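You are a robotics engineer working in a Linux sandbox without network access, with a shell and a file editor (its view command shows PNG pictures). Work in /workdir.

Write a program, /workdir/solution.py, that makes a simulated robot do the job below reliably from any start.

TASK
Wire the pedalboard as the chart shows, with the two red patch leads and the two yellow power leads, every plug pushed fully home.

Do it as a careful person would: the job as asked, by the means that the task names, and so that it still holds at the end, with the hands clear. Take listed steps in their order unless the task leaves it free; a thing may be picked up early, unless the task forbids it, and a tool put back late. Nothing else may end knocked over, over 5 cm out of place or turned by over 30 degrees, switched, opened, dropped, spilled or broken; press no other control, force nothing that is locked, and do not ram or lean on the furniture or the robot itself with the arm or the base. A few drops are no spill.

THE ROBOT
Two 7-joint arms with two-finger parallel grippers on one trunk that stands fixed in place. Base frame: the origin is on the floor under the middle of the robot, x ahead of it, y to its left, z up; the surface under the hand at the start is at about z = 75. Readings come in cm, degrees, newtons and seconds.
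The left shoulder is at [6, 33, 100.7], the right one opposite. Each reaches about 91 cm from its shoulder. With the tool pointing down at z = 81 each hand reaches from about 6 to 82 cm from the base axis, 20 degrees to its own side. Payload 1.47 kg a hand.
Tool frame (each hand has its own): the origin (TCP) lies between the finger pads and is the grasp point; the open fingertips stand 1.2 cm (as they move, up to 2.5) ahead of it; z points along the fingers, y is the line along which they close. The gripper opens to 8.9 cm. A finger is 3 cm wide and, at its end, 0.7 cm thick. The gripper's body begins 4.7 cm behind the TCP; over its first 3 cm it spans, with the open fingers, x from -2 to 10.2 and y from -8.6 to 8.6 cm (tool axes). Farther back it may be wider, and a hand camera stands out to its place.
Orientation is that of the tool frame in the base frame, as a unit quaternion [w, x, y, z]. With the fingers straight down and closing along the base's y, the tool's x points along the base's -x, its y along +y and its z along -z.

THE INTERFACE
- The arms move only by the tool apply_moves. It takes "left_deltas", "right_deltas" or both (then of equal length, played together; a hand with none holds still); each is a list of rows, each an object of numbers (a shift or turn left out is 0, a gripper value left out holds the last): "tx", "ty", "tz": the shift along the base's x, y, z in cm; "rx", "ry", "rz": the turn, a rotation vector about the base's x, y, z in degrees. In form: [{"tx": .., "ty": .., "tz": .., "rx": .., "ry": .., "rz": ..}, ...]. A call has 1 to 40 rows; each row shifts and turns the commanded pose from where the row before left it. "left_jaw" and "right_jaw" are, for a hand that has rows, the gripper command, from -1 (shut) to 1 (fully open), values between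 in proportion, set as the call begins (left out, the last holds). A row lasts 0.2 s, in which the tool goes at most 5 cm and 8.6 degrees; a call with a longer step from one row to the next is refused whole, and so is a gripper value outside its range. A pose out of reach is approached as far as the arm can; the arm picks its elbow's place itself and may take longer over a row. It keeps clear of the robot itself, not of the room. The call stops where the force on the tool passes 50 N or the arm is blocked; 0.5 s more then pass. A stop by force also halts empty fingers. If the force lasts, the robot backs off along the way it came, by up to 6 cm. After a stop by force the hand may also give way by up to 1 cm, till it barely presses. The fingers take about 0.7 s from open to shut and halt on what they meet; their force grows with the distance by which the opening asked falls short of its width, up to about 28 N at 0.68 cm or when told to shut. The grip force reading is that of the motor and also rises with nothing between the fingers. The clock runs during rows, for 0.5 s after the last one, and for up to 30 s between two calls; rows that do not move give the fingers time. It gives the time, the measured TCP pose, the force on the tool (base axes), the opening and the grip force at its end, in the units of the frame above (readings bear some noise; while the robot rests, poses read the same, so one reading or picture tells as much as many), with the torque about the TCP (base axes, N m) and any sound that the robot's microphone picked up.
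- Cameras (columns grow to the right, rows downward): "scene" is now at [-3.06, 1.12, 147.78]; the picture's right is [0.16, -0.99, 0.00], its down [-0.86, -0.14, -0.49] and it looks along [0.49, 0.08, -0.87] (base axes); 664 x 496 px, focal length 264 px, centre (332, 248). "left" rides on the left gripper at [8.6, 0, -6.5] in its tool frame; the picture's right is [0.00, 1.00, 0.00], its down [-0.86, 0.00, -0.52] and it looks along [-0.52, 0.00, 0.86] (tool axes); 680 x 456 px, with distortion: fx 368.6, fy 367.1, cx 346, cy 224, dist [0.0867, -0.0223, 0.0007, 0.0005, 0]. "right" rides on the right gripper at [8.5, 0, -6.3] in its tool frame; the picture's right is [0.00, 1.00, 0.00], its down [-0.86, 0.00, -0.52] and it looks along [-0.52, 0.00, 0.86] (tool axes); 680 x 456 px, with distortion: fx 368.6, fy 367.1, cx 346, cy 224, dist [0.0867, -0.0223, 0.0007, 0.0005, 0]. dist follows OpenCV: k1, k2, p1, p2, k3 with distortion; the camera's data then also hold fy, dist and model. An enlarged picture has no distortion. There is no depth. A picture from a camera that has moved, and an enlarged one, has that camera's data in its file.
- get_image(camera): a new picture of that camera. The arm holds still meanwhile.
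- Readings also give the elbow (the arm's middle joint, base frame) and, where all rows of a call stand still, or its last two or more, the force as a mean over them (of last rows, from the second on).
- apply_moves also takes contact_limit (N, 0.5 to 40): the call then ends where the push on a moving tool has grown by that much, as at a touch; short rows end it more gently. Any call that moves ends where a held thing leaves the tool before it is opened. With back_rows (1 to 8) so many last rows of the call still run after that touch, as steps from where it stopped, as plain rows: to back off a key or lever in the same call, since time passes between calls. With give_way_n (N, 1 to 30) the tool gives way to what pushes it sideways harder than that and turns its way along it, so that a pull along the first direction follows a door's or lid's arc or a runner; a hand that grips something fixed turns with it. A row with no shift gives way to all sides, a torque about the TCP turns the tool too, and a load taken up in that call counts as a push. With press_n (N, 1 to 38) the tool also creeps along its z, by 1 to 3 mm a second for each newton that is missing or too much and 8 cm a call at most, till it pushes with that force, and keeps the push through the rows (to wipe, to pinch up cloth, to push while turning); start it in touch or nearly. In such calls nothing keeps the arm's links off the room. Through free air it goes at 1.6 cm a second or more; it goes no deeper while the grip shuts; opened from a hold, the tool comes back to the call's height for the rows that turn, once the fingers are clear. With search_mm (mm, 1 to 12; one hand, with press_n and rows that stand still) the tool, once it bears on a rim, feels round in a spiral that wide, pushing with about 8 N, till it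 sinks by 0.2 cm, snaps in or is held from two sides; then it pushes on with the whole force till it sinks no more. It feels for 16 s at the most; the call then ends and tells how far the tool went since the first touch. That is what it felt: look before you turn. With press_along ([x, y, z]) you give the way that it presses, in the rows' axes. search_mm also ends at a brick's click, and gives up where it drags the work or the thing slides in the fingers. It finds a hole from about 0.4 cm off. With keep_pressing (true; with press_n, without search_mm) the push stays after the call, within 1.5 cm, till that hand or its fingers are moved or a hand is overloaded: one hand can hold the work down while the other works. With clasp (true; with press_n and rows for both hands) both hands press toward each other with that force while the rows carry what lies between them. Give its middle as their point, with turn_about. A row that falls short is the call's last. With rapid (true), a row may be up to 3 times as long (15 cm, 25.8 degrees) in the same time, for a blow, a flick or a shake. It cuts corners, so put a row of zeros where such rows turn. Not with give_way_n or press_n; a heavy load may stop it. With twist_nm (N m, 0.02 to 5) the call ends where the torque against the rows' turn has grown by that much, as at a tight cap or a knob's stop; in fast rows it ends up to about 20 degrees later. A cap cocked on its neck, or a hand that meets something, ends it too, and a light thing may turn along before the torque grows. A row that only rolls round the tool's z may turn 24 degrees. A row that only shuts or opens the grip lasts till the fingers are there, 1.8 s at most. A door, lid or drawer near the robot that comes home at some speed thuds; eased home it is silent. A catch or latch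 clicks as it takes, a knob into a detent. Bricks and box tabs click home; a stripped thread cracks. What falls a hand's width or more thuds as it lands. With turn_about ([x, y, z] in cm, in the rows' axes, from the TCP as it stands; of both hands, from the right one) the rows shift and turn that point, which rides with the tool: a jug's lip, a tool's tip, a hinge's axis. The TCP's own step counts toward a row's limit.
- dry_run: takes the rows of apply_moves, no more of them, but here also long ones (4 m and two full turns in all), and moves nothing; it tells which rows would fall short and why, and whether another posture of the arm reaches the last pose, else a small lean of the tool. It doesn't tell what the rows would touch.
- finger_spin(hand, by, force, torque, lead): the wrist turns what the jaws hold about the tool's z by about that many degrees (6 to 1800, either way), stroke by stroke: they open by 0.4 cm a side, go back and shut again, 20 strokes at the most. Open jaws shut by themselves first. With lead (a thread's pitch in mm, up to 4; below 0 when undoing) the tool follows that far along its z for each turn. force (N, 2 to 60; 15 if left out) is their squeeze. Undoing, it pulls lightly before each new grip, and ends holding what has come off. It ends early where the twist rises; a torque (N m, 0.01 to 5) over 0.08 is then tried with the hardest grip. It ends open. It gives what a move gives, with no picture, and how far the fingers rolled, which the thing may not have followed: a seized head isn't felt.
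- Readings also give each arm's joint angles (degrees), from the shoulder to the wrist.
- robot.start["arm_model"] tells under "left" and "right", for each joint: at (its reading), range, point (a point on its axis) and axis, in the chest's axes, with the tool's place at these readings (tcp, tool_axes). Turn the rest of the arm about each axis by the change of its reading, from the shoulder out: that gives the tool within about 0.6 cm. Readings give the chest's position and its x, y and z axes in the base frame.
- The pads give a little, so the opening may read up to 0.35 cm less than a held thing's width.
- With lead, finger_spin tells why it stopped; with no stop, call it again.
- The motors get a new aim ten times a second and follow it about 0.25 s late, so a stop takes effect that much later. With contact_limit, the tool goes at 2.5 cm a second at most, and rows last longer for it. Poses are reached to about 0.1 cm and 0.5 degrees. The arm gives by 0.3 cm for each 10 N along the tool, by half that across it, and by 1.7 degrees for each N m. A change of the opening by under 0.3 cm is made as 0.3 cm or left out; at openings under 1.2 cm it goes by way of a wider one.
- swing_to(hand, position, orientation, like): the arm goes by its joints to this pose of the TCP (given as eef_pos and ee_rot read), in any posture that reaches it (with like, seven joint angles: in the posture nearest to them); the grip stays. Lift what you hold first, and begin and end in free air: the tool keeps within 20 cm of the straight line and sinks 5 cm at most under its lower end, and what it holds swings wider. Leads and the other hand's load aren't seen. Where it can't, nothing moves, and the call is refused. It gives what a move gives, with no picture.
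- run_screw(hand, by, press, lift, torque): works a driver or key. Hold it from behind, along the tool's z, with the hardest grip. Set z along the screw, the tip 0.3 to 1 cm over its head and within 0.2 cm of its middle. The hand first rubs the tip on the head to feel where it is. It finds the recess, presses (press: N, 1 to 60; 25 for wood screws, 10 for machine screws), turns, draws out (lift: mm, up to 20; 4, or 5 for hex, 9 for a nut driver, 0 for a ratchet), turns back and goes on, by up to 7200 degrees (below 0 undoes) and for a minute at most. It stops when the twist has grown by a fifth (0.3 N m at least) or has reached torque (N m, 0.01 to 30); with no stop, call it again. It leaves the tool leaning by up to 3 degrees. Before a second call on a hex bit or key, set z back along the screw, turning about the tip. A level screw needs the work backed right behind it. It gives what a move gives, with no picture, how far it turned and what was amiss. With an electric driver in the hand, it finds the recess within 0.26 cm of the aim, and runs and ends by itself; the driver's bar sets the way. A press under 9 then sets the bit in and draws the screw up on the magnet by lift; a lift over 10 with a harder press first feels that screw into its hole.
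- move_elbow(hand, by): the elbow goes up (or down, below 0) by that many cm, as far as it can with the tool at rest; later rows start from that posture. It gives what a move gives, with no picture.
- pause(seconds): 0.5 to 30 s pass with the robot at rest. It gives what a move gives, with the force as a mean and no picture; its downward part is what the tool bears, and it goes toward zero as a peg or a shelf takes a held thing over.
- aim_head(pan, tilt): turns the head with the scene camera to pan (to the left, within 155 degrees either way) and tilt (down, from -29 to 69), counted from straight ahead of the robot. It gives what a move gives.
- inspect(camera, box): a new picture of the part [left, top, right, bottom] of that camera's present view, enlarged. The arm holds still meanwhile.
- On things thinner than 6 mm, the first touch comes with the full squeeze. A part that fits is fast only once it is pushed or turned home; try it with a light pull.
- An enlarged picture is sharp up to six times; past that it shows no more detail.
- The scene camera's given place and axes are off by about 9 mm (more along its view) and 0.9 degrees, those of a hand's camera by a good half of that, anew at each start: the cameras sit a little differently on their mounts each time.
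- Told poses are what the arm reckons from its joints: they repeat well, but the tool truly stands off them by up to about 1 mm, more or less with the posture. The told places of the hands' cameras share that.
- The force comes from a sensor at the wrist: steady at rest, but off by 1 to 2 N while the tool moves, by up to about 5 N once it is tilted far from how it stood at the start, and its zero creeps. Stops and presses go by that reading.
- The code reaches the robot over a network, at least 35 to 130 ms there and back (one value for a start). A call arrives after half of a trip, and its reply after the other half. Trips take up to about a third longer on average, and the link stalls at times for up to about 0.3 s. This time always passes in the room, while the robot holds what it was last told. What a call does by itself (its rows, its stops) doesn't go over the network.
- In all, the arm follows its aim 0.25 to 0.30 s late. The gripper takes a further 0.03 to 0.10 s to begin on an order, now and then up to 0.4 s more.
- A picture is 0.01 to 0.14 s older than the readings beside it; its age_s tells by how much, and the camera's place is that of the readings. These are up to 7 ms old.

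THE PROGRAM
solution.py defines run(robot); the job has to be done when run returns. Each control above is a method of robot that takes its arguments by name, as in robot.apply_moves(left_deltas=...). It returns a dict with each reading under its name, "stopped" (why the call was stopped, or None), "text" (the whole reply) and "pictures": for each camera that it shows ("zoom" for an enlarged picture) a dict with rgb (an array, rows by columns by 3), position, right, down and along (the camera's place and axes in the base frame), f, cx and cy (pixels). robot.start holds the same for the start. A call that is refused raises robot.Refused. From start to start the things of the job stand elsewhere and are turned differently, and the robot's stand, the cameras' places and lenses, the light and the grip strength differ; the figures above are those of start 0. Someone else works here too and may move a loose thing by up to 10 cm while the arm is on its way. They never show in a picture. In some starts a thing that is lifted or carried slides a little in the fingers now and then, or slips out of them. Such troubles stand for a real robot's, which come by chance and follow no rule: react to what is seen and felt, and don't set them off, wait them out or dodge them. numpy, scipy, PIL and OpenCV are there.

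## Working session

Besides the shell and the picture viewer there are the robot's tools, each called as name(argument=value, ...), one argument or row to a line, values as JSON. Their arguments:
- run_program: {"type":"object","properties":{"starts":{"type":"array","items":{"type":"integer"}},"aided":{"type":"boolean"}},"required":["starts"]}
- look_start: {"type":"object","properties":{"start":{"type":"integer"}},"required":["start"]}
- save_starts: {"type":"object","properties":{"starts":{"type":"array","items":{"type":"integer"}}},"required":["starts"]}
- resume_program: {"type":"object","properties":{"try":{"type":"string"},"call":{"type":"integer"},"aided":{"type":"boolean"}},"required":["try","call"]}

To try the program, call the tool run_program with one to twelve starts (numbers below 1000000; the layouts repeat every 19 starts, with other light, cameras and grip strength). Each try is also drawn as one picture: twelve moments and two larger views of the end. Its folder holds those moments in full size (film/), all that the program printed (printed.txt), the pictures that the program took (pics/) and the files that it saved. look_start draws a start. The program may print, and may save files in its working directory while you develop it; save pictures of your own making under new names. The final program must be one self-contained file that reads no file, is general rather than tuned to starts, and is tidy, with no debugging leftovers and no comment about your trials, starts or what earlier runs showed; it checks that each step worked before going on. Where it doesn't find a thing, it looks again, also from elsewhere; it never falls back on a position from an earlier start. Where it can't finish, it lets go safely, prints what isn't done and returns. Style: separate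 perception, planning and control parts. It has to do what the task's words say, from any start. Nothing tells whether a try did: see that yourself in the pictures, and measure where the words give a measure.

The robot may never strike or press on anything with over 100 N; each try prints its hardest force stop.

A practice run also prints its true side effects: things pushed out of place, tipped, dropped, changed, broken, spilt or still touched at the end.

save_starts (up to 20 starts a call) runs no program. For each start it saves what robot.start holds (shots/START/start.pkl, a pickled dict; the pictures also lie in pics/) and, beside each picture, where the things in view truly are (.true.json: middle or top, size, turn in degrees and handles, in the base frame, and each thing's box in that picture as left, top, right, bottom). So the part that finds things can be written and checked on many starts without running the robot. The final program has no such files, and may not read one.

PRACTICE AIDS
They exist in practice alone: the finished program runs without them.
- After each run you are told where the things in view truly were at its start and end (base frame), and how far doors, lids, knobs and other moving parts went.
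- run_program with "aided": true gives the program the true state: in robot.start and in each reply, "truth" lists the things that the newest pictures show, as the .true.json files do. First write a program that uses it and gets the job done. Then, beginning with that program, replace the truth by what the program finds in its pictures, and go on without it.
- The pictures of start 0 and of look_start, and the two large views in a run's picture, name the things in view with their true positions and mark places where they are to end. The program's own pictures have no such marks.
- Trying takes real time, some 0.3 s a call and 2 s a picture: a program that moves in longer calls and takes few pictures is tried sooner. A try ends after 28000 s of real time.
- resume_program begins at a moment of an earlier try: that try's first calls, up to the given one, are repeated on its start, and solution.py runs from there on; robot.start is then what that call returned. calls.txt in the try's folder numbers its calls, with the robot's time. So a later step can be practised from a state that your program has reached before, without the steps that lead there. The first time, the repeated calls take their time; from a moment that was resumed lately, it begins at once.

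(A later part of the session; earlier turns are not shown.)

```bash
cd /workdir && cat src/e_plan.py
```

```text
# ======================================================================================
# Planning: which plug next, with which hand, and by which way
# ======================================================================================

SHOULDERS = {hand: np.array([6.0, 33.0 * SIDE[hand], 100.7]) for hand in HANDS}
PARKED = {hand: Pose(np.array([30.0, 48.0 * SIDE[hand], 108.0]), -150.0 * SIDE[hand])
          for hand in HANDS}
HOVER_HEIGHT = 13.5       # of the TCP: the fingertips pass over the knobs
TIP_CLEARANCE = 0.1       # between the fingertips and the table in a grasp
STAND_OFF = 3.0           # between a plug's tip and its socket before it goes in

# Points on the hand, with the fingers nearly shut: toward the camera, across, above the tips.
HAND_POINTS = np.array(
    [(x, side * y, h) for h, depth, y in ((0, 1.5, 2.1), (3, 1.6, 3.3), (5, 2.0, 4.3), (7.2, 2.0, 4.7))
     for x in (-depth, 0, depth) for side in (-1, -0.5, 0, 0.5, 1)]
    + [(x, y, 7.4) for x in (4, 6, 8, 10.3) for y in (-2.6, 0, 2.6)])


@dataclass
class Grasp:
    """A hand's pose on a plug or a cable, and how wide its fingers come down."""
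    hand: str
    pose: Pose
    opening: float
    cost: float


@dataclass
class Insertion:
    """Take a loose plug and put it into a socket; `way` leads from the lift to above the socket."""
    lead: Lead
    plug: Plug
    socket: str
    grasp: Grasp
    way: list
    cost: float

    @property
    def poses(self):
        return [hover_over(self.grasp.pose), self.grasp.pose] + self.way


@dataclass
class Tow:
    """Take a lead by its cable and draw its plug to where the fingers can get at it."""
    lead: Lead
    grasp: Grasp
    goal: Pose
    cost: float

    @property
    def poses(self):
        return [hover_over(self.grasp.pose), self.grasp.pose, self.goal, hover_over(self.goal)]


def hover_over(grasp_pose):
    return grasp_pose.shifted(UP * (HOVER_HEIGHT - FINGER_REACH - TIP_CLEARANCE))


def grasp_pose(board, point, yaw):
    return Pose(np.r_[point[:2], board.table + FINGER_REACH + TIP_CLEARANCE], yaw)


def grip_point(plug):
    return plug.at(plug.kind.barrel - GRIP_SETBACK)


def strain(hand, pose):
    """How awkward a pose is for an arm: 0 at ease, 1 at about its limit."""
    distance = gap(pose.position, SHOULDERS[hand])
    furthest = np.interp(pose.position[2], (85, 105, 120), (71, 64, 52))
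    twist = abs(pose.yaw + 40 * SIDE[hand])
    return max(0.0, (distance - furthest + 14) / 14, (32 - distance) / 10, (twist - 110) / 55)


def wrist_yaws(hand, yaw):
    """The yaws within a wrist's range that lay the fingers along a line at that angle."""
    return [turn for turn in wrap(yaw) + 180.0 * np.arange(-2, 3)
            if abs(turn + 40 * SIDE[hand]) < 175]


def board_clearance(survey, pose):
    """Least distance between a hand that stands on the table and the board with its plugs."""
    points = (pose.position - UP * FINGER_REACH + HAND_POINTS[:, :1] * heading(pose.yaw)
              + HAND_POINTS[:, 1:2] * heading(pose.yaw + 90) + HAND_POINTS[:, 2:] * UP)
    u, v, h = survey.board.local(points).T
    least = np.maximum(u - 0.3, abs(v) - BOARD_HALF_LENGTH).min()
    for name in survey.proud:
        place, kind = SOCKETS[name]
        least = min(least, np.maximum.reduce([u - kind.barrel - kind.boot, abs(v - place) - kind.radius,
                                              h - SOCKET_HEIGHT - kind.radius]).min())
    return least


def clutter(survey, without=None, near=None, spare=0.0):
    """Points on all leads, with their radii; left out are a lead, or its part round a point."""
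    parts = [np.zeros((0, 4))]
    for lead in survey.leads:
        ends = [np.c_[plug.at(along), np.where((along < 0) | (along > lead.kind.barrel),
                                               lead.kind.shaft_radius, lead.kind.radius)]
                for plug in lead.plugs
                for along in [np.arange(-lead.kind.boot, lead.kind.barrel + lead.kind.shaft, 0.4)]]
        chain = np.concatenate([ends[0][::-1], np.c_[lead.cable, np.full(len(lead.cable), 0.2)]]
                               + ends[1:])
        if lead is without:
            if near is None:
                continue
            run = np.r_[0, np.cumsum(gap(chain[1:], chain[:-1]))]
            chain = chain[abs(run - run[np.linalg.norm(chain[:, :3] - near, axis=1).argmin()]) > spare]
        parts.append(chain)
    return np.concatenate(parts)


def finger_room(things, point, yaw, opening):
    """Least distance between things and the patch that the fingers come down on and sweep."""
    offsets = things[:, :3] - point
    along = abs(offsets @ heading(yaw)) - FINGER_HALF_WIDTH
    across = abs(offsets @ heading(yaw + 90)) - opening / 2 - FINGER_THICKNESS
    outside = np.hypot(np.maximum(along, 0), np.maximum(across, 0))
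    return np.min(outside + np.minimum(np.maximum(along, across), 0) - things[:, 3], initial=5.0)


def grasps_at(survey, things, point, yaw, radius):
    """The ways to put the fingers round something that lies along `yaw` at a point."""
    opening = 2 * radius + (1.4 if finger_room(things, point, yaw, 2 * radius + 1.4) > 0.3 else 0.8)
    room = finger_room(things, point, yaw, opening)
    if room < 0.05:
        return []
    grasps = []
    for hand in HANDS:
        for turn in wrist_yaws(hand, yaw):
            pose = grasp_pose(survey.board, point, turn)
            margin = board_clearance(survey, pose)
            if margin > 0.4 and strain(hand, pose) < 1.3:
                cost = 3 * ramp(room, 1.0, 0.0) + 2 * ramp(margin, 1.5, 0.4)
                grasps.append(Grasp(hand, pose, opening, cost + 3 * strain(hand, pose) ** 2))
    return grasps


def plug_grasps(survey, lead, plug):
    things = clutter(survey, lead, grip_point(plug), plug.kind.shaft + GRIP_SETBACK + 0.5)
    return grasps_at(survey, things, grip_point(plug), yaw_of(plug.axis), plug.kind.radius)


def plug_in_hand(plug, pose):
    """A plug in the frame of the tool that has shut on it, centred between the pads."""
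    neck, axis = (plug.neck - pose.position) @ pose.axes, plug.axis @ pose.axes
    return Plug(plug.kind, neck * [1, 0, 1], unit(axis * [1, 0, 1]))


def aimed_pose(board, socket, held, yaw, distance):
    """The tool pose that points a held plug straight at a socket, its tip that far from it."""
    facing = np.sign(held.axis[0])
    pose = Pose(np.zeros(3), yaw + wrap(board.yaw + 90 * (1 - facing) - yaw),
                facing * np.degrees(np.arcsin(held.axis[2])))
    return pose.shifted(board.socket(socket) - distance * board.inward - pose.place(held).tip)


def winding(lead, plug):
    """How far a lead turns in all, from its other end to this plug's tip (left is positive)."""
    path = np.r_[lead.cable_from(plug)[::-1], [plug.tip]]
    return wrap(np.diff(yaw_of(np.diff(path, axis=0)))).sum()


def laying_way(survey, lead, socket, mate, grasp, aimed):
    """Poses that lift a whole patch lead and lay its other plug out on a free part of the table."""
    board, things = survey.board, clutter(survey, lead)
    trail, drop = 9.5, 28.5
    place = SOCKETS[socket][0]
    tail = plug_in_socket(board, socket).tail
    options = []
    for u, v in itertools.product(np.arange(17.0, 25.0), place + np.arange(-14.0, 15.0, 2.0)):
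        spot = board.at(u, v)
        lying = spot + unit((tail - spot) * [1, 1, 0]) * np.arange(0.0, 8.0)[:, None]
        above = replace(aimed, position=spot + trail * board.inward + UP * (drop + 4))
        if abs(v) < 26 and survey.table.look_up("top", board.at([u + 4], [v])).all():
            room = np.min(gap(things[:, None], lying), initial=5.0)
            cost = (4 * ramp(room, 5.0, 0.0) + 3 * strain(grasp.hand, above) ** 2
                    + 0.3 * abs(gap(spot, tail) - 21)
                    + 0.08 * abs(v - place - 8 * np.sign(SOCKETS[mate][0] - place)))
            options.append((cost, above))
    if not options:
        return 3.0, [aimed.at_height(board.table + HOVER_HEIGHT)]
    cost, above = min(options, key=lambda option: option[0])
    lifted = grasp.pose.at_height(above.position[2] - 8)
    return 0.3 * cost, [lifted, above, above.shifted(-4 * UP)]


def insertions(survey, lead, plug, socket, mate):
    """The ways to put that plug into `socket`, where the lead's other end belongs in `mate`."""
    board = survey.board
    for grasp in plug_grasps(survey, lead, plug):
        held = plug_in_hand(plug, grasp.pose)
        facing = np.sign(held.axis[0])
        aimed = aimed_pose(board, socket, held, -40.0 * SIDE[grasp.hand], STAND_OFF)
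        home = aimed.shifted(board.inward * (STAND_OFF + plug.kind.shaft))
        if strain(grasp.hand, home) > 1.3:
            continue
        cost = grasp.cost + 3 * strain(grasp.hand, home) ** 2 + (facing < 0) * 3
        cost += gap(plug.neck, aimed.position) / 15
        if plug.kind is JACK and not lead.sockets:
            extra, way = laying_way(survey, lead, socket, mate, grasp, aimed)
        else:
            wanted = 180 * np.sign(SOCKETS[mate][0] - SOCKETS[socket][0])
            coil = abs(winding(lead, plug) + aimed.yaw - grasp.pose.yaw - wanted)
            extra = 2.0 * (coil > 180) * bool(lead.sockets)
            way = [hover_over(grasp.pose), aimed.at_height(board.table + HOVER_HEIGHT)]
        yield Insertion(lead, plug, socket, grasp, way + [aimed, home], cost + extra)


def tows(survey, lead, plug, socket):
    """The ways to draw a plug by its cable to a free place in reach of a hand that can plug it."""
    board, cable = survey.board, lead.cable_from(plug)
    others = clutter(survey, lead)
    anchor = next((end.tail for end in lead.plugs if end.socket), None)
    for index in range(4, min(len(cable) - 4, 30)):
        point, run = cable[index], index / 2
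        yaw = yaw_of(cable[index - 2] - cable[index + 2])
        if point[2] > board.table + 2.5 or not survey.table.look_up("top", point[None]).all():
            continue
        grasps = grasps_at(survey, clutter(survey, lead, point, 2.4), point, yaw, 0.3)
        if not grasps:
            continue
        goals = []
        for u, v in itertools.product(np.arange(9.0, 25.0, 1.5), np.arange(-27.0, 26.0, 1.5)):
            shift = (board.at(u, v) - grip_point(plug)) * [1, 1, 0]
            body = plug.at(np.linspace(-2, plug.kind.barrel + plug.kind.shaft, 5)) + shift
            hold = point + shift
            slack = np.inf if anchor is None else lead.kind.cable - run - gap(hold, anchor)
            if 3 < np.linalg.norm(shift) < 22 and slack > 3 and board.local(hold)[0] > 7 and (
                    survey.table.look_up("top", np.r_[body, [hold]] - 2 * board.inward).all()):
                room = np.min(gap(others[:, None], np.r_[body[:4], [hold]]), initial=5.0)
                ease = min(max(strain(hand, Pose(p, -40.0 * SIDE[hand]))
                               for p in (body[2], board.socket(socket))) for hand in HANDS)
                pushing = max(0.0, shift @ plug.axis)
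                goals.append((6 * ramp(room, 4.5, 0.5) + 4 * ramp(ease, 0.5, 1.0) + 0.2 * pushing
                              + 0.12 * np.linalg.norm(shift) + 0.3 * max(0.0, 13 - u), shift))
        for cost, shift in sorted(goals, key=lambda goal: goal[0])[:3]:
            for grasp in grasps:
                goal = grasp.pose.shifted(shift)
                if board_clearance(survey, goal) > 1:
                    yield Tow(lead, grasp, goal,
                              cost + grasp.cost + 0.5 * run + 3 * strain(grasp.hand, goal) ** 2)


def open_links(survey, links):
    """The links not yet made, short ones first so that the long leads come to lie on top."""
    def made(link):
        lead = survey.lead_in(link[0])
        return lead is not None and set(lead.sockets) == set(link)

    return sorted((link for link in links if not made(link)),
                  key=lambda link: round(abs(SOCKETS[link[0]][0] - SOCKETS[link[1]][0])))


def wanted_moves(survey, links):
    """What may be plugged next, as (lead, plug, socket, the other end's socket, extra cost)."""
    todo = open_links(survey, links)
    for a, b in todo:
        for socket, mate in ((a, b), (b, a)):
            lead = survey.lead_in(mate)
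            if lead and socket not in survey.proud:
                return [(lead, plug, socket, mate, 0.0) for plug in lead.plugs if not plug.socket]
    if not todo:
        return []
    kind = SOCKETS[todo[0][0]][1]
    todo = [link for link in todo if SOCKETS[link[0]][1] is kind]
    leads = [lead for lead in survey.leads if lead.kind is kind and not lead.sockets]

    def haul(lead, link):
        return gap(lead.cable.mean(0), sum(survey.board.socket(name) for name in link) / 2) ** 2 / 100

    moves = []
    for link in todo if kind is JACK else todo[:1]:
        for lead in leads:
            rest = min((haul(other, second) for other in leads if other is not lead
                        for second in todo if second != link), default=0.0)
            moves += [(lead, plug, socket, mate, haul(lead, link) + rest)
                      for plug in lead.plugs for socket, mate in (link, link[::-1])]
    return moves


def next_steps(survey, links, failures):
    """The steps worth trying now, best first; `failures` are (hand, pose) of grasps that failed."""
    def cost(step):
        return step.cost + 4 * sum(
            hand == step.grasp.hand and gap(pose.position, step.grasp.pose.position) < 1.5
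            for hand, pose in failures)

    moves = wanted_moves(survey, links)
    steps = [replace(step, cost=step.cost + extra) for lead, plug, socket, mate, extra in moves
             for step in insertions(survey, lead, plug, socket, mate)]
    bar = min((move[-1] for move in moves), default=0.0) + 14
    yield from sorted((step for step in steps if cost(step) < bar), key=cost)
    wanted = {plug: (lead, socket) for lead, plug, socket, _, _ in sorted(moves, key=lambda m: -m[-1])}
    yield from sorted((step for plug, (lead, socket) in wanted.items()
                       for step in tows(survey, lead, plug, socket)), key=cost)[:12]
    yield from sorted((step for step in steps if cost(step) >= bar), key=cost)


def viewing_pose(target, yaw, tilt, distance):
    """The tool pose from which the hand's camera looks at a point from that distance."""
    axes = Pose(target, yaw, tilt).axes
    camera = target - distance * axes @ np.array([-0.52, 0.0, 0.86])
    return Pose(camera - axes @ np.array([8.6, 0.0, -6.5]), yaw, tilt)


def calibration_pose(board, hand, number):
    """One of six poses from which a hand's camera sees the sockets from different sides."""
    along, turn, tilt, distance = ((0, 0, -25, 30), (0, 0, -22, 19), (3, 45, -15, 20),
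                                   (3, -15, -15, 20), (-5, 0, -2, 24), (0, 25, -30, 24))[number]
    side = SIDE[hand]
    middle = np.clip(10 * side - board.y / 2, -16, 16)
    return viewing_pose(board.at(0, middle + along * side, SOCKET_HEIGHT),
                        board.yaw + (turn - 180) * side, tilt, distance)
```

```bash
cd /workdir && cat src/f_control.py && cat w/debug.py
```

```text
# ======================================================================================
# Control: the arms, the cameras and the steps of the job
# ======================================================================================

class Trouble(Exception):
    """A step didn't go as planned; the job goes on from a fresh look at the table."""


class Arms:
    """Moves the two hands and keeps their last readings."""

    def __init__(self, robot):
        self.robot = robot
        self.reading = robot.start

    def pose(self, hand):
        w, x, y, z = self.reading[f"{hand}_ee_rot"]
        turn = Rotation.from_quat([x, y, z, w]) * Rotation.from_euler("x", 180, degrees=True)
        yaw, lean, tilt = turn.as_euler("ZXY", degrees=True)
        middle = -40 * SIDE[hand]
        return Pose(np.array(self.reading[f"{hand}_eef_pos"], float),
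                    middle + wrap(yaw - middle), -tilt, lean)

    def force(self, hand):
        return np.array(self.reading[f"{hand}_contact_force"], float)

    def width(self, hand):
        return self.reading[f"{hand}_gripper_width"]

    def rows(self, hand, poses, shift, turn):
        """Rows from where the hand is through the poses, each within `shift` and `turn`."""
        def numbers(pose):
            return np.r_[pose.position, pose.yaw, pose.tilt, pose.lean]

        rows, last = [], self.pose(hand)
        for goal in poses:
            start, change = numbers(last), numbers(goal) - numbers(last)
            count = int(max(np.linalg.norm(change[:3]) / shift, abs(change[3:]).sum() / turn)) + 1
            for k in range(1, count + 1):
                values = start + change * k / count
                pose = Pose(values[:3], *values[3:])
                spin = Rotation.from_matrix(pose.axes @ last.axes.T).as_rotvec(degrees=True)
                rows.append(self.row(pose.position - last.position, spin))
                last = pose
        return rows

    @staticmethod
    def row(shift=(0, 0, 0), spin=(0, 0, 0)):
        return dict(zip(("tx", "ty", "tz", "rx", "ry", "rz"), map(float, np.r_[shift, spin])))

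    def play(self, hand, rows, width=None, **options):
        """Run rows; a stop on the way is trouble."""
        if width is not None:
            options[f"{hand}_jaw"] = float(np.clip(2 * width / 8.9 - 1, -1, 1))
        for first in range(0, len(rows), 40):
            self.reading = self.robot.apply_moves(**{f"{hand}_deltas": rows[first:first + 40]},
                                                  **options)
            if self.reading["stopped"]:
                raise Trouble(f"{hand} hand: {self.reading['stopped']}")

    def move(self, hand, *poses, speed=20.0, **options):
        self.play(hand, self.rows(hand, poses, speed / 5, 8.0) + [self.row()], **options)

    def settle(self, hand, pose, **options):
        """Go to a pose and work off what the arm falls short of it."""
        for _ in range(4):
            self.move(hand, pose, speed=10.0, **options)
            now = self.pose(hand)
            if np.linalg.norm(now.position - pose.position) < 0.07 and abs(now.yaw - pose.yaw) < 0.7:
                return
        if np.linalg.norm(now.position - pose.position) > 0.3:
            raise Trouble(f"{hand} hand doesn't reach its place")

    def set_fingers(self, hand, width):
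        self.play(hand, [self.row()] * 3, width=width)

    def reaches(self, hand, poses):
        rows = self.rows(hand, poses, 14.0, 40.0)
        try:
            return "every row is in reach" in self.robot.dry_run(**{f"{hand}_deltas": rows})["text"]
        except self.robot.Refused:
            return False

    def park(self, hand):
        """Take an empty hand up and out of the head's view."""
        now = self.pose(hand)
        self.move(hand, now.at_height(max(now.position[2], TABLE_Z + 18)), PARKED[hand])


class Eyes:
    """Takes the pictures and keeps what they have shown of the board and the cameras' mounts."""

    def __init__(self, arms):
        self.arms, self.robot = arms, arms.robot
        self.mounts = {camera: np.zeros(6) for camera in HANDS + ("scene",)}
        self.head = self.board = None

    def look(self, camera):
        picture = self.robot.get_image(camera=camera)["pictures"][camera]
        view = View(picture, self.mounts[camera])
        if camera == "scene":
            self.head = view
        return view

    def zoom(self, camera, box):
        return View(self.robot.inspect(camera=camera, box=box)["pictures"]["zoom"],
                    self.mounts[camera])

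    def zoom_on(self, u_range, v_range, h_range):
        corners = self.board.at(*np.meshgrid(u_range, v_range, h_range))
        return self.zoom("scene", self.head.box(corners))

    def seek_board(self):
        """Find the board roughly, turning the head where it isn't in view."""
        for aim in (None, None, (0, 55), (25, 55), (-25, 55), (0, 42), (0, 66)):
            if aim:
                self.arms.reading = self.robot.aim_head(pan=aim[0], tilt=aim[1])
            self.board = find_board(self.look("scene"))
            if self.board:
                return
        raise Trouble("the pedalboard isn't in view")

    def front_pictures(self):
        return [self.zoom_on((-7, 9), v_range, (4, 8)).picture for v_range in ((-28, 4), (-4, 28))]

    def read_chart(self):
        for u_range, v_range in (((-36, -20), (-30, 30)), ((-46, -12), (-42, 42))):
            links = read_chart(self.zoom_on(u_range, v_range, (2, 27)).rgb)
            if links:
                return links
        raise Trouble("the chart can't be read")

    def calibrate(self):
        """Measure the board with both hands' cameras, and all three mounts against it."""
        no_mount, hand_play = np.zeros(6), (0.6, 0.6, 1.0, 0.6, 0.6, 0.6)
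        before = self.front_pictures()
        board = fit_sockets(before, self.board, no_mount, (3, 3, 0, 3), (0, 0, 1.5, 0, 0, 1),
                            (7, 0.6)).board
        pictures, fits = {}, {}
        for hand in HANDS:
            pictures[hand] = []
            for number in range(6):
                self.arms.move(hand, calibration_pose(board, hand, number))
                pictures[hand].append(self.look(hand).picture)
                if number == 0:
                    board = fit_sockets(pictures[hand], board, no_mount, (3, 3, 0, 3), no_mount,
                                        (7,)).board
            self.arms.park(hand)
            fits[hand] = fit_sockets(pictures[hand], board, no_mount, (3, 3, 0.5, 3), hand_play,
                                     (4, 0.5))
        left, right = fits["left"].board, fits["right"].board
        if min(fit.support for fit in fits.values()) < 18 or left.moved_from(right) > 0.7:
            raise Trouble("the hands' cameras don't agree on the sockets")
        board = Board(*np.mean([[b.x, b.y, b.table, b.yaw] for b in (left, right)], axis=0))
        scene = fit_sockets(before + self.front_pictures(), board, no_mount, np.zeros(4),
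                            (0.6, 0.6, 1.2, 0.9, 0.9, 0.9), (7, 0.5))
        if scene.support < 16:
            raise Trouble("the board has moved while it was measured")
        for hand in HANDS:
            self.mounts[hand] = fit_sockets(pictures[hand], board, fits[hand].mount,
                                            (0.02, 0.02, 0.02, 0.05), hand_play, (0.6,)).mount
        self.board, self.mounts["scene"] = board, scene.mount
        self.look("scene")

    def track_board(self, views, slacks=(0.6,)):
        """Bring the board's pose up to date; False where too few sockets show near their places."""
        fit = fit_sockets([view.picture for view in views], self.board, self.mounts["scene"],
                          (0.3, 0.3, 0, 0.5), np.zeros(6), slacks)
        if fit.support >= 2 and fit.board.moved_from(self.board) > 0.06:
            self.board = fit.board
        return fit.support >= 2

    def survey(self, known):
        def tiles():
            return [self.zoom_on((-1, 30), (v - 15, v + 15), (0, 6)) for v in (0, 24, -24)]

        views = tiles()
        if not self.track_board(views):
            table = self.board.table
            self.seek_board()
            self.board = replace(self.board, table=table)
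            views = tiles()
            if not self.track_board(views, (1.0, 0.6)) and not self.track_board(views, (4, 0.6)):
                raise Trouble("the sockets aren't in view")
        return survey_table(views, self.board, known)

    def held_plug(self, hand, expected):
        view = self.zoom(hand, [246, 130, 446, 440])
        return held_plug(view, self.arms.pose(hand), expected)


class Job:
    """Surveys the table, picks the next step and carries it out, till the wiring is done."""

    def __init__(self, robot):
        self.arms = Arms(robot)
        self.eyes = Eyes(self.arms)
        self.links = None
        self.known = []
        self.failures = []

    def prepare(self):
        for hand in HANDS:
            self.arms.park(hand)
        self.eyes.seek_board()
        self.links = self.eyes.read_chart()
        self.eyes.calibrate()

    def take(self, step):
        """Look closely at a plug, shut the fingers on it, and give its pose in the tool's frame."""
        arms, board, grasp = self.arms, self.eyes.board, step.grasp
        hand = grasp.hand
        arms.move(hand, hover_over(grasp.pose), width=grasp.opening)
        plug = close_look(self.eyes.look(hand), board, step.plug)
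        if plug is None:
            raise Trouble("the plug isn't where it was seen")
        turn = wrap(2 * (yaw_of(plug.axis) - grasp.pose.yaw)) / 2
        pose = grasp_pose(board, grip_point(plug), grasp.pose.yaw + turn)
        self.come_down(hand, pose)
        held = plug_in_hand(plug, arms.pose(hand))
        arms.set_fingers(hand, 0.0)
        if abs(arms.width(hand) - 2 * plug.kind.radius) > 0.15:
            raise Trouble(f"the fingers shut to {arms.width(hand)} cm, not on the plug alone")
        return held

    def come_down(self, hand, pose):
        self.arms.move(hand, pose.shifted(7.5 * UP))
        self.arms.settle(hand, pose.shifted(2.0 * UP), contact_limit=8)
        self.arms.move(hand, pose.shifted(0.5 * UP), pose, speed=2.0, contact_limit=6)

    def insert(self, step):
        arms, hand, kind = self.arms, step.grasp.hand, step.plug.kind
        held = self.take(step)
        guard = {"contact_limit": 8} if step.lead.sockets else {}
        arms.move(hand, arms.pose(hand).shifted(3 * UP), speed=5.0, **guard)
        arms.move(hand, *step.way[:-2], speed=12.0, **guard)
        arms.move(hand, step.way[-2], speed=8.0, **guard)
        for attempt in range(3):
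            seen, strength = self.eyes.held_plug(hand, held)
            if strength > 0.2:
                held = Plug(kind, seen.neck * [1, 0, 1], unit(seen.axis * [1, 0, 1]))
            board, yaw = self.eyes.board, arms.pose(hand).yaw
            arms.settle(hand, aimed_pose(board, step.socket, held, yaw, 0.6), contact_limit=6)
            if self.push_home(hand, held, step.socket):
                break
            arms.move(hand, aimed_pose(board, step.socket, held, yaw, STAND_OFF), speed=4.0)
        else:
            raise Trouble(f"the plug doesn't go into {step.socket}")
        arms.set_fingers(hand, 2 * kind.radius + 1.0)
        others = [plug for plug in step.lead.plugs if plug.socket]
        self.known = [lead for lead in self.known if lead is not step.lead]
        self.known.append(Lead(kind, others + [plug_in_socket(board, step.socket)], None))

    def push_home(self, hand, held, socket):
        """Feed a plug in, giving way to side loads, till it snaps home."""
        arms, board, kind = self.arms, self.eyes.board, held.kind
        arms.play(hand, [arms.row()] * 2)
        zero, inward = arms.force(hand), board.inward
        home, searched = False, False
        for _ in range(45):
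            load = arms.force(hand) - zero
            push = -load @ inward
            side = load + push * inward
            depth = (arms.pose(hand).place(held).tip - board.socket(socket)) @ inward
            if "snap" in arms.reading["text"]:
                home = True
                break
            if push > 22 or depth > kind.shaft + 0.5:
                break
            if push > 7 and depth < 0.3:
                if searched:
                    break
                searched = True
                arms.play(hand, [arms.row()] * 2, press_n=9, search_mm=6,
                          press_along=[float(c) for c in inward])
                continue
            feed = 0.15 if kind is POWER or depth < 0.4 or push > 5 else 0.3
            arms.play(hand, [arms.row(feed * inward + 0.04 * side)])
        for _ in range(4):
            load = arms.force(hand) - zero
            if np.linalg.norm(load) < 1.5:
                break
            arms.play(hand, [arms.row(0.04 * load)])
        return home

    def tow(self, step):
        arms, hand = self.arms, step.grasp.hand
        arms.move(hand, hover_over(step.grasp.pose), width=step.grasp.opening)
        self.come_down(hand, step.grasp.pose)
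        arms.set_fingers(hand, 0.0)
        if not 0.1 < arms.width(hand) < 0.6:
            raise Trouble(f"the fingers shut to {arms.width(hand)} cm, not on the cable alone")
        arms.move(hand, step.grasp.pose.shifted(1.8 * UP), step.goal.shifted(1.8 * UP),
                  step.goal.shifted(0.6 * UP), contact_limit=7)
        arms.set_fingers(hand, step.grasp.opening)

    def let_go(self, hand):
        """Open the fingers where they are, first lowering what they hold, and park the hand."""
        arms = self.arms
        if 0.1 < arms.width(hand) < 1.55:
            now = arms.pose(hand)
            board = self.eyes.board
            u, v, h = board.local(now.position)
            if h > 4:
                spot = grasp_pose(board, board.at(max(u, 14.0), v), now.yaw)
                try:
                    arms.move(hand, spot.at_height(now.position[2]), spot.shifted(0.8 * UP),
                              contact_limit=6)
                except Trouble:
                    pass
            arms.set_fingers(hand, arms.width(hand) + 1.2)
        arms.park(hand)

    def work(self):
        self.prepare()
        for _ in range(24):
            survey = self.eyes.survey(self.known)
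            self.known = survey.leads
            if not open_links(survey, self.links):
                return
            step = next((step for step in next_steps(survey, self.links, self.failures)
                         if self.arms.reaches(step.grasp.hand, step.poses)), None)
            if step is None:
                print("no step")
                return
            try:
                self.insert(step) if isinstance(step, Insertion) else self.tow(step)
            except Trouble as trouble:
                print(trouble)
                self.failures.append((step.grasp.hand, step.grasp.pose))
            self.let_go(step.grasp.hand)


def run(robot):
    Job(robot).work()


# ---------------- practice-only logging ----------------
import pickle as _pk, time as _time
np.set_printoptions(precision=2, suppress=True, linewidth=220)
_log = open("log.txt", "w"); _S = {"n": 0, "h": 0, "t0": _time.time()}
def L(*a): print(*a, file=_log, flush=True)
def _enc(p):
    p = dict(p); p["rgb"] = cv2.imencode(".png", p["rgb"])[1]; return p
def _wrap(owner, name, after=None, before=None):
    f = getattr(owner, name) if owner else globals()[name]
    def g(*a, **k):
        if before: before(*a, **k)
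        r = f(*a, **k)
        if after: after(r, *a, **k)
        return r
    setattr(owner, name, g) if owner else globals().__setitem__(name, g)
def _loc(p): return _S["job"].eyes.board.local(p)
def _pl(p): return p.socket or "(%.1f,%.1f,%d)" % (*_loc(p.neck)[:2], wrap(yaw_of(p.axis) - _S["job"].eyes.board.yaw))
def _survey(s, views, board, known):
    _S["n"] += 1; _S["survey"] = s
    t = s.table; im = np.zeros(t.points.shape, np.float32); best = np.zeros(t.points.shape[:2])
    for v in views:
        m = v.margin(t.points); c = v.sample(t.points); c *= 95 / max(np.median(c[m > 0]), 60); im[m > best] = c[m > best]; best = np.maximum(best, m)
    im = np.ascontiguousarray(np.clip(im, 0, 255).astype(np.uint8)[:, ::-1])
    def px(P):
        c = t.cells(P); return np.stack([im.shape[1] - 1 - c[..., 1], c[..., 0]], -1).round().astype(np.int32)
    for k, l in enumerate(s.leads):
        col = [(0, 255, 255), (255, 255, 255), (0, 120, 255), (255, 0, 255), (0, 255, 0), (0, 0, 0)][k % 6]
        for q in px(l.cable)[::2]: cv2.circle(im, tuple(map(int, q)), 1, col, -1)
        for p in l.plugs: cv2.line(im, tuple(map(int, px(p.neck))), tuple(map(int, px(p.tip))), col, 1)
    cv2.putText(im, "%d" % _S["n"], (5, 30), 0, 1, (255, 255, 255), 2)
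    cv2.imwrite("sv%02d.jpg" % _S["n"], im[:, :, ::-1])
    _pk.dump(dict(pics=[_enc(v.picture) for v in views], mount=_S["job"].eyes.mounts["scene"], board=(board.x, board.y, board.table, board.yaw),
                  known=[[(p.kind.colour, p.neck, p.axis, p.socket) for p in l.plugs] for l in known], truth=_S.get("truth")), open("sv%02d.pkl" % _S["n"], "wb"))
    L("SURVEY", _S["n"], "call", _S["calls"], "t", _S["job"].arms.reading["t"], "board %.2f %.2f %.2f" % (board.x, board.y, board.yaw), [l.kind.colour[0] + ":" + "-".join(map(_pl, l.plugs)) for l in s.leads],
      {k: v if v is None else round(float(v), 2) for k, v in s.proud.items()})
_wrap(None, "survey_table", _survey)
def _step(self, st):
    g = st.grasp
    if isinstance(st, Insertion): L("INSERT", _pl(st.plug), "->", st.socket, g.hand, "yaw %d->%d open %.1f cost %.1f" % (g.pose.yaw, st.way[-1].yaw, g.opening, st.cost), "via", _loc(st.way[-3].position))
    else: L("TOW", g.hand, _loc(g.pose.position), "yaw %d" % g.pose.yaw, "->", _loc(st.goal.position), "cost %.1f" % st.cost)
_wrap(Job, "insert", before=_step); _wrap(Job, "tow", before=_step)
def _held(r, view, pose, e):
    p, s = r; _S["h"] += 1; tr = ""; best = None
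    T = [t for t in _S.get("truth") or [] if t["name"].endswith("plug")]
    if T:
        w = pose.place(p); c = (w.tip + w.tail) / 2; best = min(T, key=lambda t: np.linalg.norm(c - t["centre"]))
        tr = "truth-fit %s tilt %s" % ((np.array(best["centre"]) - c) @ pose.axes, best["tilt"])
    L("  held", _S["h"], "str %.2f" % s, "dtip", p.tip - e.tip, "dpitch %.1f" % np.degrees(np.arcsin(p.axis[2]) - np.arcsin(e.axis[2])), tr)
    _pk.dump(dict(pic=_enc(view.picture), mounts=_S["job"].eyes.mounts, pose=(pose.position, pose.yaw, pose.tilt, pose.lean), e=(e.kind.colour, e.neck, e.axis), truth=best), open("held%02d.pkl" % _S["h"], "wb"))
_wrap(None, "held_plug", _held)
def _close(r, view, board, plug): L("  close", r and _pl(r))
_wrap(None, "close_look", _close)
def _pre_push(self, hand, held, socket): _S["push"] = (hand, held, socket, self.arms.force(hand), [])
def _post_push(r, self, hand, held, socket):
    tr = _S.pop("push")[-1]
    L("  push", r, "n", len(tr), "peak %.1f" % max(x[3] for x in tr), "end(u,v,h)", np.array(tr[-1][:3]), "|", " ".join("%.2f:%.0f/%.0f" % (-x[0], x[3], x[4]) for x in tr if x[3] > 2 or x[4] > 2))
_wrap(Job, "push_home", _post_push, _pre_push)
class _Spy:
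    def __init__(s, r): s.r = r; s.start = r.start; s.Refused = r.Refused; _S["calls"] = 0
    def __getattr__(s, name):
        def call(**k):
            _S["calls"] += 1
            r = getattr(s.r, name)(**k)
            if r.get("truth") and r.get("pictures"): _S["truth"] = r["truth"]
            extra = [l for l in r["text"].split("\n") if not l.startswith(("t:", "left", "right", "chest", "head"))]
            if name == "dry_run":
                if "every row" not in r["text"]: L("  dry:", r["text"][:200].replace("\n", " "))
            elif name == "apply_moves":
                if extra and extra != ["heard: snap"]: L("  [%d]" % _S["calls"], extra)
                if "push" in _S:
                    hand, held, socket, f0, tr = _S["push"]; a = _S["job"].arms; a.reading = r; b = _S["job"].eyes.board
                    f = a.force(hand) - f0; tip = b.local(a.pose(hand).place(held).tip) - b.local(b.socket(socket)); pu = -f @ b.inward
                    tr.append((*tip, pu, np.linalg.norm(f + pu * b.inward)))
            return r
        return call
_wrap(Job, "__init__", lambda r, self, robot: _S.__setitem__("job", self))
_wrap(Trouble, "__init__", before=lambda self, *a: L("  TROUBLE", _S["calls"], *a))
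_wrap(Eyes, "calibrate", lambda r, self: L("CAL", self.board, self.mounts))
_run = run
def run(robot):
    _run(_Spy(robot)); L("END real %.0f s" % (_time.time() - _S["t0"]))
```

```bash
cd /workdir && cat src/d_leads.py
```

```text
# ======================================================================================
# Perception: plugs and cables
# ======================================================================================

def ramp(value, none, full):
    return np.clip((value - none) / (full - none), 0, 1)


class TableMap:
    """The table as seen from above in some views, laid out on a grid in the board's frame.

    Its layers tell for each cell how surely it shows red cable, yellow cable, anything else that
    stands out from the top (`solid`), and whether the bare top lies there or round about (`top`).
    """

    def __init__(self, views, board, u_range, v_range, step):
        self.board, self.step = board, step
        self.corner = np.array([u_range[0], v_range[0]])
        u, v = np.arange(*u_range, step), np.arange(*v_range, step)
        self.points = board.at(u[:, None], v[None, :], 0.45)
        self.layers = {name: np.zeros(self.points.shape[:2], np.float32)
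                       for name in ("red", "yellow", "solid", "top", "seen")}
        best = np.full(self.points.shape[:2], 2.0)
        for view in views:
            margin = view.margin(self.points)
            better = margin > best
            if better.sum() > 100:
                best[better] = margin[better]
                for name, layer in self._classify(view.sample(self.points), margin > 0).items():
                    self.layers[name][better] = layer[better]

    def _classify(self, rgb, seen):
        small = cv2.resize(rgb, None, fx=self.step / 0.3, fy=self.step / 0.3,
                           interpolation=cv2.INTER_AREA)
        ground = cv2.resize(cv2.medianBlur(small.astype(np.uint8), 23), rgb.shape[1::-1])
        clear = int(np.clip((4.0 - self.corner[0]) / self.step, 0, len(ground) - 1))
        ground = ground.astype(np.float32)[np.maximum(np.arange(len(ground)), clear)]
        usual = np.median(rgb[seen], axis=0)
        floor = 0.12 * max(usual.mean(), 50)
        r, g, b = np.moveaxis(np.log(cv2.GaussianBlur(rgb, (0, 0), 0.6) + floor)
                              - np.log(ground + floor), -1, 0)
        red = ramp(r - g, 0.3, 0.6) * ramp(r, -0.6, -0.3) * ramp(g - b, 0.6, 0.3)
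        yellow = ramp(g - b, 0.3, 0.6) * ramp(g, -0.45, -0.15) * ramp(r - g, 0.35, 0.15)
        contrast = np.maximum(abs(r + g + b) / 3 / 0.42, (b - r) / 0.26)
        solid = ramp(contrast, 0.5, 1.0) * (1 - np.maximum(red, yellow))
        top = ground.mean(-1) > 0.45 * usual.mean()
        return {"red": red, "yellow": yellow, "solid": solid, "top": top, "seen": seen}

    def cells(self, points):
        return (self.board.local(points)[..., :2] - self.corner) / self.step

    def look_up(self, layer, points):
        """The values of a layer, given as an array or by name, at points; 0 off the map."""
        layer = self.layers[layer] if isinstance(layer, str) else layer
        return ndimage.map_coordinates(layer, np.moveaxis(self.cells(points), -1, 0), order=0)


def patch(along, across):
    """Sample places on both sides of a plug's axis, as (along, across) from its neck."""
    return np.array([(a, sign * c) for a in along for c in across for sign in (1, -1)])


def plug_match(table, kind, necks, yaws):
    """How well the map shows a plug (0 to 1) for each pair of a neck and a yaw."""
    forward, sideways = heading(yaws)[:, None], heading(yaws + 90)[:, None]

    def share(layer, places):
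        points = necks[:, None] + places[:, :1] * forward + places[:, 1:] * sideways
        return table.look_up(layer, points).mean(1)

    front, tip = kind.barrel, kind.barrel + kind.shaft
    barrel, shaft = np.linspace(0.3, front - 0.25, 7), np.linspace(front + 0.2, tip - 0.15, 5)
    boot = share(kind.colour, patch((-1.1, -0.8, -0.5, -0.2), (0.1,))) ** 0.5
    boot *= share(kind.colour, patch((-0.45, -0.3, -0.15), (0.72 * kind.boot_radius,)))
    body = share("solid", patch(barrel, (0.2 * kind.radius, 0.65 * kind.radius)))
    pin = share("solid", patch(shaft, (0.05, 0.18)))
    spill = share(kind.colour, patch((0.12, 0.3), (0.1, 0.3)))
    flanks = share("solid", np.r_[patch(barrel, (kind.radius + 0.25,)), patch(shaft, (0.6,)),
                                  patch((tip + 0.4, tip + 0.8), (0.0, 0.3))])
    return boot * body ** 0.7 * (0.6 + 0.4 * pin) * (1 - 0.7 * spill) * (1 - 0.7 * flanks)


def find_plugs(table, kind, eye):
    """The plugs that lie on the map with their scores, best first; `eye` is the camera's place."""
    stride = max(1, round(0.16 / table.step))
    coloured = table.layers[kind.colour] > 0.5
    reach = round(0.3 / table.step)
    ends = (ndimage.binary_dilation(coloured, iterations=stride)
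            & (ndimage.uniform_filter(table.layers["solid"], 2 * reach + 1) > 0.2))
    necks = table.points[::stride, ::stride][ends[::stride, ::stride]]
    turns = np.arange(0.0, 360.0, 10.0)
    necks, yaws = np.repeat(necks, len(turns), axis=0), np.tile(turns, len(necks))
    scores = plug_match(table, kind, necks, yaws)
    fine = np.array(list(itertools.product(*[np.linspace(-1, 1, 9)] * 3)))
    found = []
    while len(found) < 8 and len(scores) and scores.max() > 0.2:
        best = scores.argmax()
        near_necks = necks[best] + fine * [0.24, 0.24, 0]
        near_yaws = yaws[best] + fine[:, 2] * 10
        match = plug_match(table, kind, near_necks, near_yaws)
        weight = np.maximum(match - 0.93 * match.max(), 1e-9)
        neck, yaw = weight @ near_necks / weight.sum(), weight @ near_yaws / weight.sum()
        ray = eye - neck
        neck = neck + ray * (table.board.table + kind.radius - neck[2]) / ray[2]
        found.append((match.max(), Plug(kind, neck, heading(yaw))))
        scores[(gap(necks, necks[best]) < 0.7)
               | ((gap(necks, necks[best]) < 1.6) & (abs(wrap(yaws - yaw)) < 100)
                  & (abs((necks - necks[best]) @ heading(yaw + 90)) < 0.7))] = 0
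    return sorted(found, key=lambda entry: -entry[0])


def follow_cable(table, support, start, yaw, length):
    """Beam search along a cable; for each half centimetre, the places, yaws, costs and parents."""
    turns = np.array([-30.0, -19, -11, -5, 0, 5, 11, 19, 30])
    places, yaws, totals = np.tile(start, (3, 1)), yaw + np.array([-12.0, 0, 12]), np.zeros(3)
    steps = [(places, yaws, totals, None)]
    for _ in range(int(2 * length)):
        parents = np.repeat(np.arange(len(yaws)), len(turns))
        turn = np.tile(turns, len(yaws))
        yaws = yaws[parents] + turn
        places = places[parents] + 0.5 * heading(yaws)
        totals = totals[parents] + 1 - table.look_up(support, places) + (turn / 30) ** 2
        order = np.argsort(totals)
        cell = np.round(np.c_[places[order, :2] / 0.2, yaws[order] % 360 / 10]) @ [1e6, 1e2, 1]
        keep = order[np.sort(np.unique(cell, return_index=True)[1])[:700]]
        places, yaws, totals = places[keep], yaws[keep], totals[keep]
        steps.append((places, yaws, totals, parents[keep]))
    return steps


def traced_path(steps, step, index):
    path = []
    for places, _, _, parents in steps[step::-1]:
        path.append(places[index])
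        index = None if parents is None else parents[index]
    return np.array(path[::-1])


def same_plug(a, b):
    if a.socket or b.socket:
        return a.socket == b.socket
    return a.kind is b.kind and gap(a.neck, b.neck) < 1.0 and a.axis @ b.axis > 0.9


def raised_cable(path, plugs, view, board):
    """A path on the map as a cable in space: it comes down from each socket to the table."""
    along = np.arange(len(path)) / 2
    height = np.full(len(path), 0.2)
    for plug, run in zip(plugs, (along, along[::-1])):
        if plug.socket:
            droop = np.cos(np.pi / 2 * np.minimum(run / 16, 1)) ** 2
            height = np.maximum(height, SOCKET_HEIGHT * droop)
    return view.onto(path, board.table + height[:, None])


def join_plugs(table, view, plugs, known):
    """Sort plugs of one kind into leads by following their cables; `known` are earlier leads."""
    if not plugs:
        return []
    kind = plugs[0].kind
    own = ndimage.gaussian_filter(table.layers[kind.colour], 0.12 / table.step)
    cover = np.maximum.reduce([table.layers[name] for name in ("red", "yellow", "solid")])
    cover = ndimage.maximum_filter(cover * (table.layers[kind.colour] < 0.2), 3)
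    support = np.maximum(np.minimum(own / 0.65, 1), 0.55 * cover)
    level = table.points[0, 0, 2]
    starts = [view.onto(plug.tail, level) for plug in plugs]
    yaws = [yaw_of(start - view.onto(plug.neck, level)) for start, plug in zip(starts, plugs)]
    beams = [follow_cable(table, support, start, yaw, 1.2 * kind.cable)
             for start, yaw in zip(starts, yaws)]
    owners = [next((lead for lead in known if any(same_plug(plug, old) for old in lead.plugs)), None)
              for plug in plugs]

    def route(i, j):
        options = []
        for step, (places, headings, totals, _) in enumerate(beams[i]):
            total = totals + 3 * gap(places, starts[j]) + abs(wrap(headings - yaws[j] + 180)) / 45
            misfit = max(0.0, abs(step / 2 / kind.cable - 0.97) - 0.12)
            options.append((total.min() + 20 * misfit, step, total.argmin()))
        total, step, index = min(options)
        return total, traced_path(beams[i], step, index)

    def open_route(i):
        step = min(range(int(2 * kind.cable)), key=lambda k: beams[i][k][2][0] - 0.45 * k)
        return traced_path(beams[i], step, 0)

    gains, paths = {}, {}
    for i, j in itertools.combinations(range(len(plugs)), 2):
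        (there, path), (back, way_back) = route(i, j), route(j, i)
        paths[i, j] = path if there <= back else way_back[::-1]
        gains[i, j] = 0.7 * kind.cable - min(there, back)
        if owners[i] and owners[i] is owners[j]:
            gains[i, j] += 100 if len(owners[i].sockets) == 2 else 8
        elif any(owner and len(owner.plugs) == 2 for owner in (owners[i], owners[j])):
            gains[i, j] -= 4 if owners[i] and owners[j] else 1
    choices = [()] + [(pair,) for pair in paths] + [
        (a, b) for a, b in itertools.combinations(paths, 2) if not set(a) & set(b)]
    pairs = max(choices, key=lambda choice: sum(gains[pair] for pair in choice))
    groups = [([plugs[i], plugs[j]], paths[i, j]) for i, j in pairs]
    groups += [([plug], open_route(i)) for i, plug in enumerate(plugs)
               if not any(i in pair for pair in pairs)]
    return [Lead(kind, ends, raised_cable(path, ends, view, table.board)) for ends, path in groups]


def plug_in_socket(board, name, proud=0.0):
    """The plug that sits in a socket and stands out by `proud` more than when fully home."""
    kind = SOCKETS[name][1]
    return Plug(kind, board.socket(name) - (kind.barrel + proud) * board.inward, board.inward, name)


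def standing_proud(table, view, name):
    """How far the plug in a socket is short of home, by its boot; None where none shows."""
    kind, level = SOCKETS[name][1], table.points[0, 0, 2]
    step = 0.04
    offsets = np.arange(-1.6, kind.shaft + 1.0, step)
    crest = plug_in_socket(table.board, name).at(-offsets) + UP * kind.boot_radius
    across = heading(table.board.yaw + 90) * np.array([-0.1, 0, 0.1])[:, None, None]
    colour = table.look_up(kind.colour, view.onto(crest + across, level)).mean(0)
    window = int(0.8 / step)
    rise = np.convolve(colour, np.r_[np.ones(window), -np.ones(window)], "same") / window
    rise[:window] = rise[-window:] = 0
    return offsets[rise.argmax()] - step / 2 if rise.max() > 0.6 else None


@dataclass
class Survey:
    """All that one round of pictures from the head shows."""
    board: Board
    table: TableMap
    leads: list
    proud: dict

    def lead_in(self, socket):
        return next((lead for lead in self.leads if socket in lead.sockets), None)


def survey_table(views, board, known):
    """Find every plug, loose or in a socket, and the cables between them."""
    table = TableMap(views, board, (-4.0, 33.0), (-42.0, 42.0), 0.08)
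    view = views[0]
    empty = {name for each in views for name in find_sockets(each, board, 0.4)}
    filled = {name for lead in known for name in lead.sockets}
    proud = {name: standing_proud(table, view, name) for name in SOCKETS if name not in empty}
    proud = {name: by for name, by in proud.items() if by is not None or name in filled}
    leads, taken = [], []
    for kind in KINDS:
        plugs = [plug_in_socket(board, name, proud[name] or 0.0)
                 for name in proud if SOCKETS[name][1] is kind]
        taken += [view.onto(plug.at(np.linspace(-2, 3, 11)), board.table) for plug in plugs]
        for score, plug in find_plugs(table, kind, view.position):
            middle = plug.at(kind.barrel / 2)
            if (len(plugs) < 4 and score > 0.5
                    and all(gap(points, middle).min() > 0.7 for points in taken)):
                plugs.append(plug)
                taken.append(plug.at(np.linspace(0, kind.barrel + kind.shaft, 13)))
        leads += join_plugs(table, view, plugs, known)
    return Survey(board, table, leads, proud)


def close_look(view, board, plug):
    """The plug as a hand's camera shows it near the place expected, or None."""
    u, v, _ = board.local(plug.at(1.5))
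    table = TableMap([view], board, (u - 8, u + 8), (v - 8, v + 8), 0.05)
    near = [seen for score, seen in find_plugs(table, plug.kind, view.position)
            if score > 0.4 and gap(seen.neck, plug.neck) < 1.2 and seen.axis @ plug.axis > 0.93]
    return near[0] if near else None


def plug_outline(kind, necks, axes, eye):
    """Pairs of close points along the edges that a held plug shows to a camera at `eye`."""
    necks, axes = necks[:, None], axes[:, None]
    ball = necks + (kind.barrel + kind.shaft - kind.shaft_radius) * axes
    side = unit(np.cross(axes, necks - eye))
    crest = np.cross(axes, side)
    forward = unit(np.cross(ball - eye, side))

    def line(start, end, radius, count, nudge):
        along = (np.linspace(start, end, count) + nudge)[:, None]
        return [necks + along * axes + sign * radius * side for sign in (1, -1)]

    def arc(centre, radius, middle, spread, count, nudge):
        angle = (np.radians(np.linspace(-spread, spread, count)) + nudge)[:, None]
        return [centre + radius * (np.cos(angle) * middle + np.sin(angle) * side)]

    def edges(nudge):
        shaft_end = kind.barrel + kind.shaft - kind.shaft_radius
        return np.concatenate(
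            line(kind.barrel + 0.25, shaft_end, kind.shaft_radius, 8, nudge)
            + line(kind.barrel - 0.4, kind.barrel - 0.05, kind.radius, 3, nudge)
            + arc(ball, kind.shaft_radius, forward, 70, 13, nudge)
            + arc(necks + kind.barrel * axes, kind.radius, crest, 75, 11, nudge)
            + arc(necks, kind.radius, crest, 35, 9, nudge), axis=1)

    return edges(0.0), edges(0.02)


def held_plug(view, pose, expected):
    """Fit the plug in the fingers to a picture of that hand; both plugs are in the tool's frame.

    The pads leave it free to slide along them and to pitch. Also gives the fit's strength.
    """
    smooth = cv2.GaussianBlur(np.sqrt(view.rgb.astype(np.float32) + 4), (0, 0), 1.3)
    gx, gy = cv2.Sobel(smooth, -1, 1, 0) / 8, cv2.Sobel(smooth, -1, 0, 1) / 8
    energy, even, odd = (gx * gx + gy * gy).sum(-1), (gx * gx - gy * gy).sum(-1), (2 * gx * gy).sum(-1)
    norm = energy ** 0.75 + 0.03
    even, odd = even / norm, odd / norm
    kind, pivot, axes = expected.kind, expected.at(expected.kind.barrel - GRIP_SETBACK), pose.axes

    def plugs(changes):
        turned = Rotation.from_euler("zy", changes[:, 3:], degrees=True).apply(expected.axis)
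        return pivot + changes[:, :3] - (kind.barrel - GRIP_SETBACK) * turned, turned

    def strength(changes):
        necks, turned = plugs(changes)
        here, on = (view.project(points) for points in plug_outline(
            kind, pose.position + necks @ axes.T, turned @ axes.T, view.position))
        angle = 2 * np.arctan2(on[..., 0] - here[..., 0], here[..., 1] - on[..., 1])
        at = [here[..., 1], here[..., 0]]
        fit = (ndimage.map_coordinates(even, at, order=1) * np.cos(angle)
               + ndimage.map_coordinates(odd, at, order=1) * np.sin(angle))
        return fit.mean(1)

    play = np.array([0.5, 0.1, 0.35, 1.0, 7.0])
    random = np.random.default_rng(0)
    changes = random.normal(size=(6000, 5)) * play * random.uniform(0.1, 1.2, (6000, 1))
    for shrink in 0.25 * 0.68 ** np.arange(9):
        merit = strength(changes) - 0.015 * np.log1p(((changes / (0.4 * play)) ** 2).sum(1))
        best = changes[np.argsort(-merit)[:60]]
        changes = np.r_[best, np.repeat(best, 20, axis=0) + random.normal(size=(1200, 5)) * play * shrink]
    necks, turned = plugs(best[:1])
    return Plug(kind, necks[0], turned[0]), strength(best[:1])[0]
```

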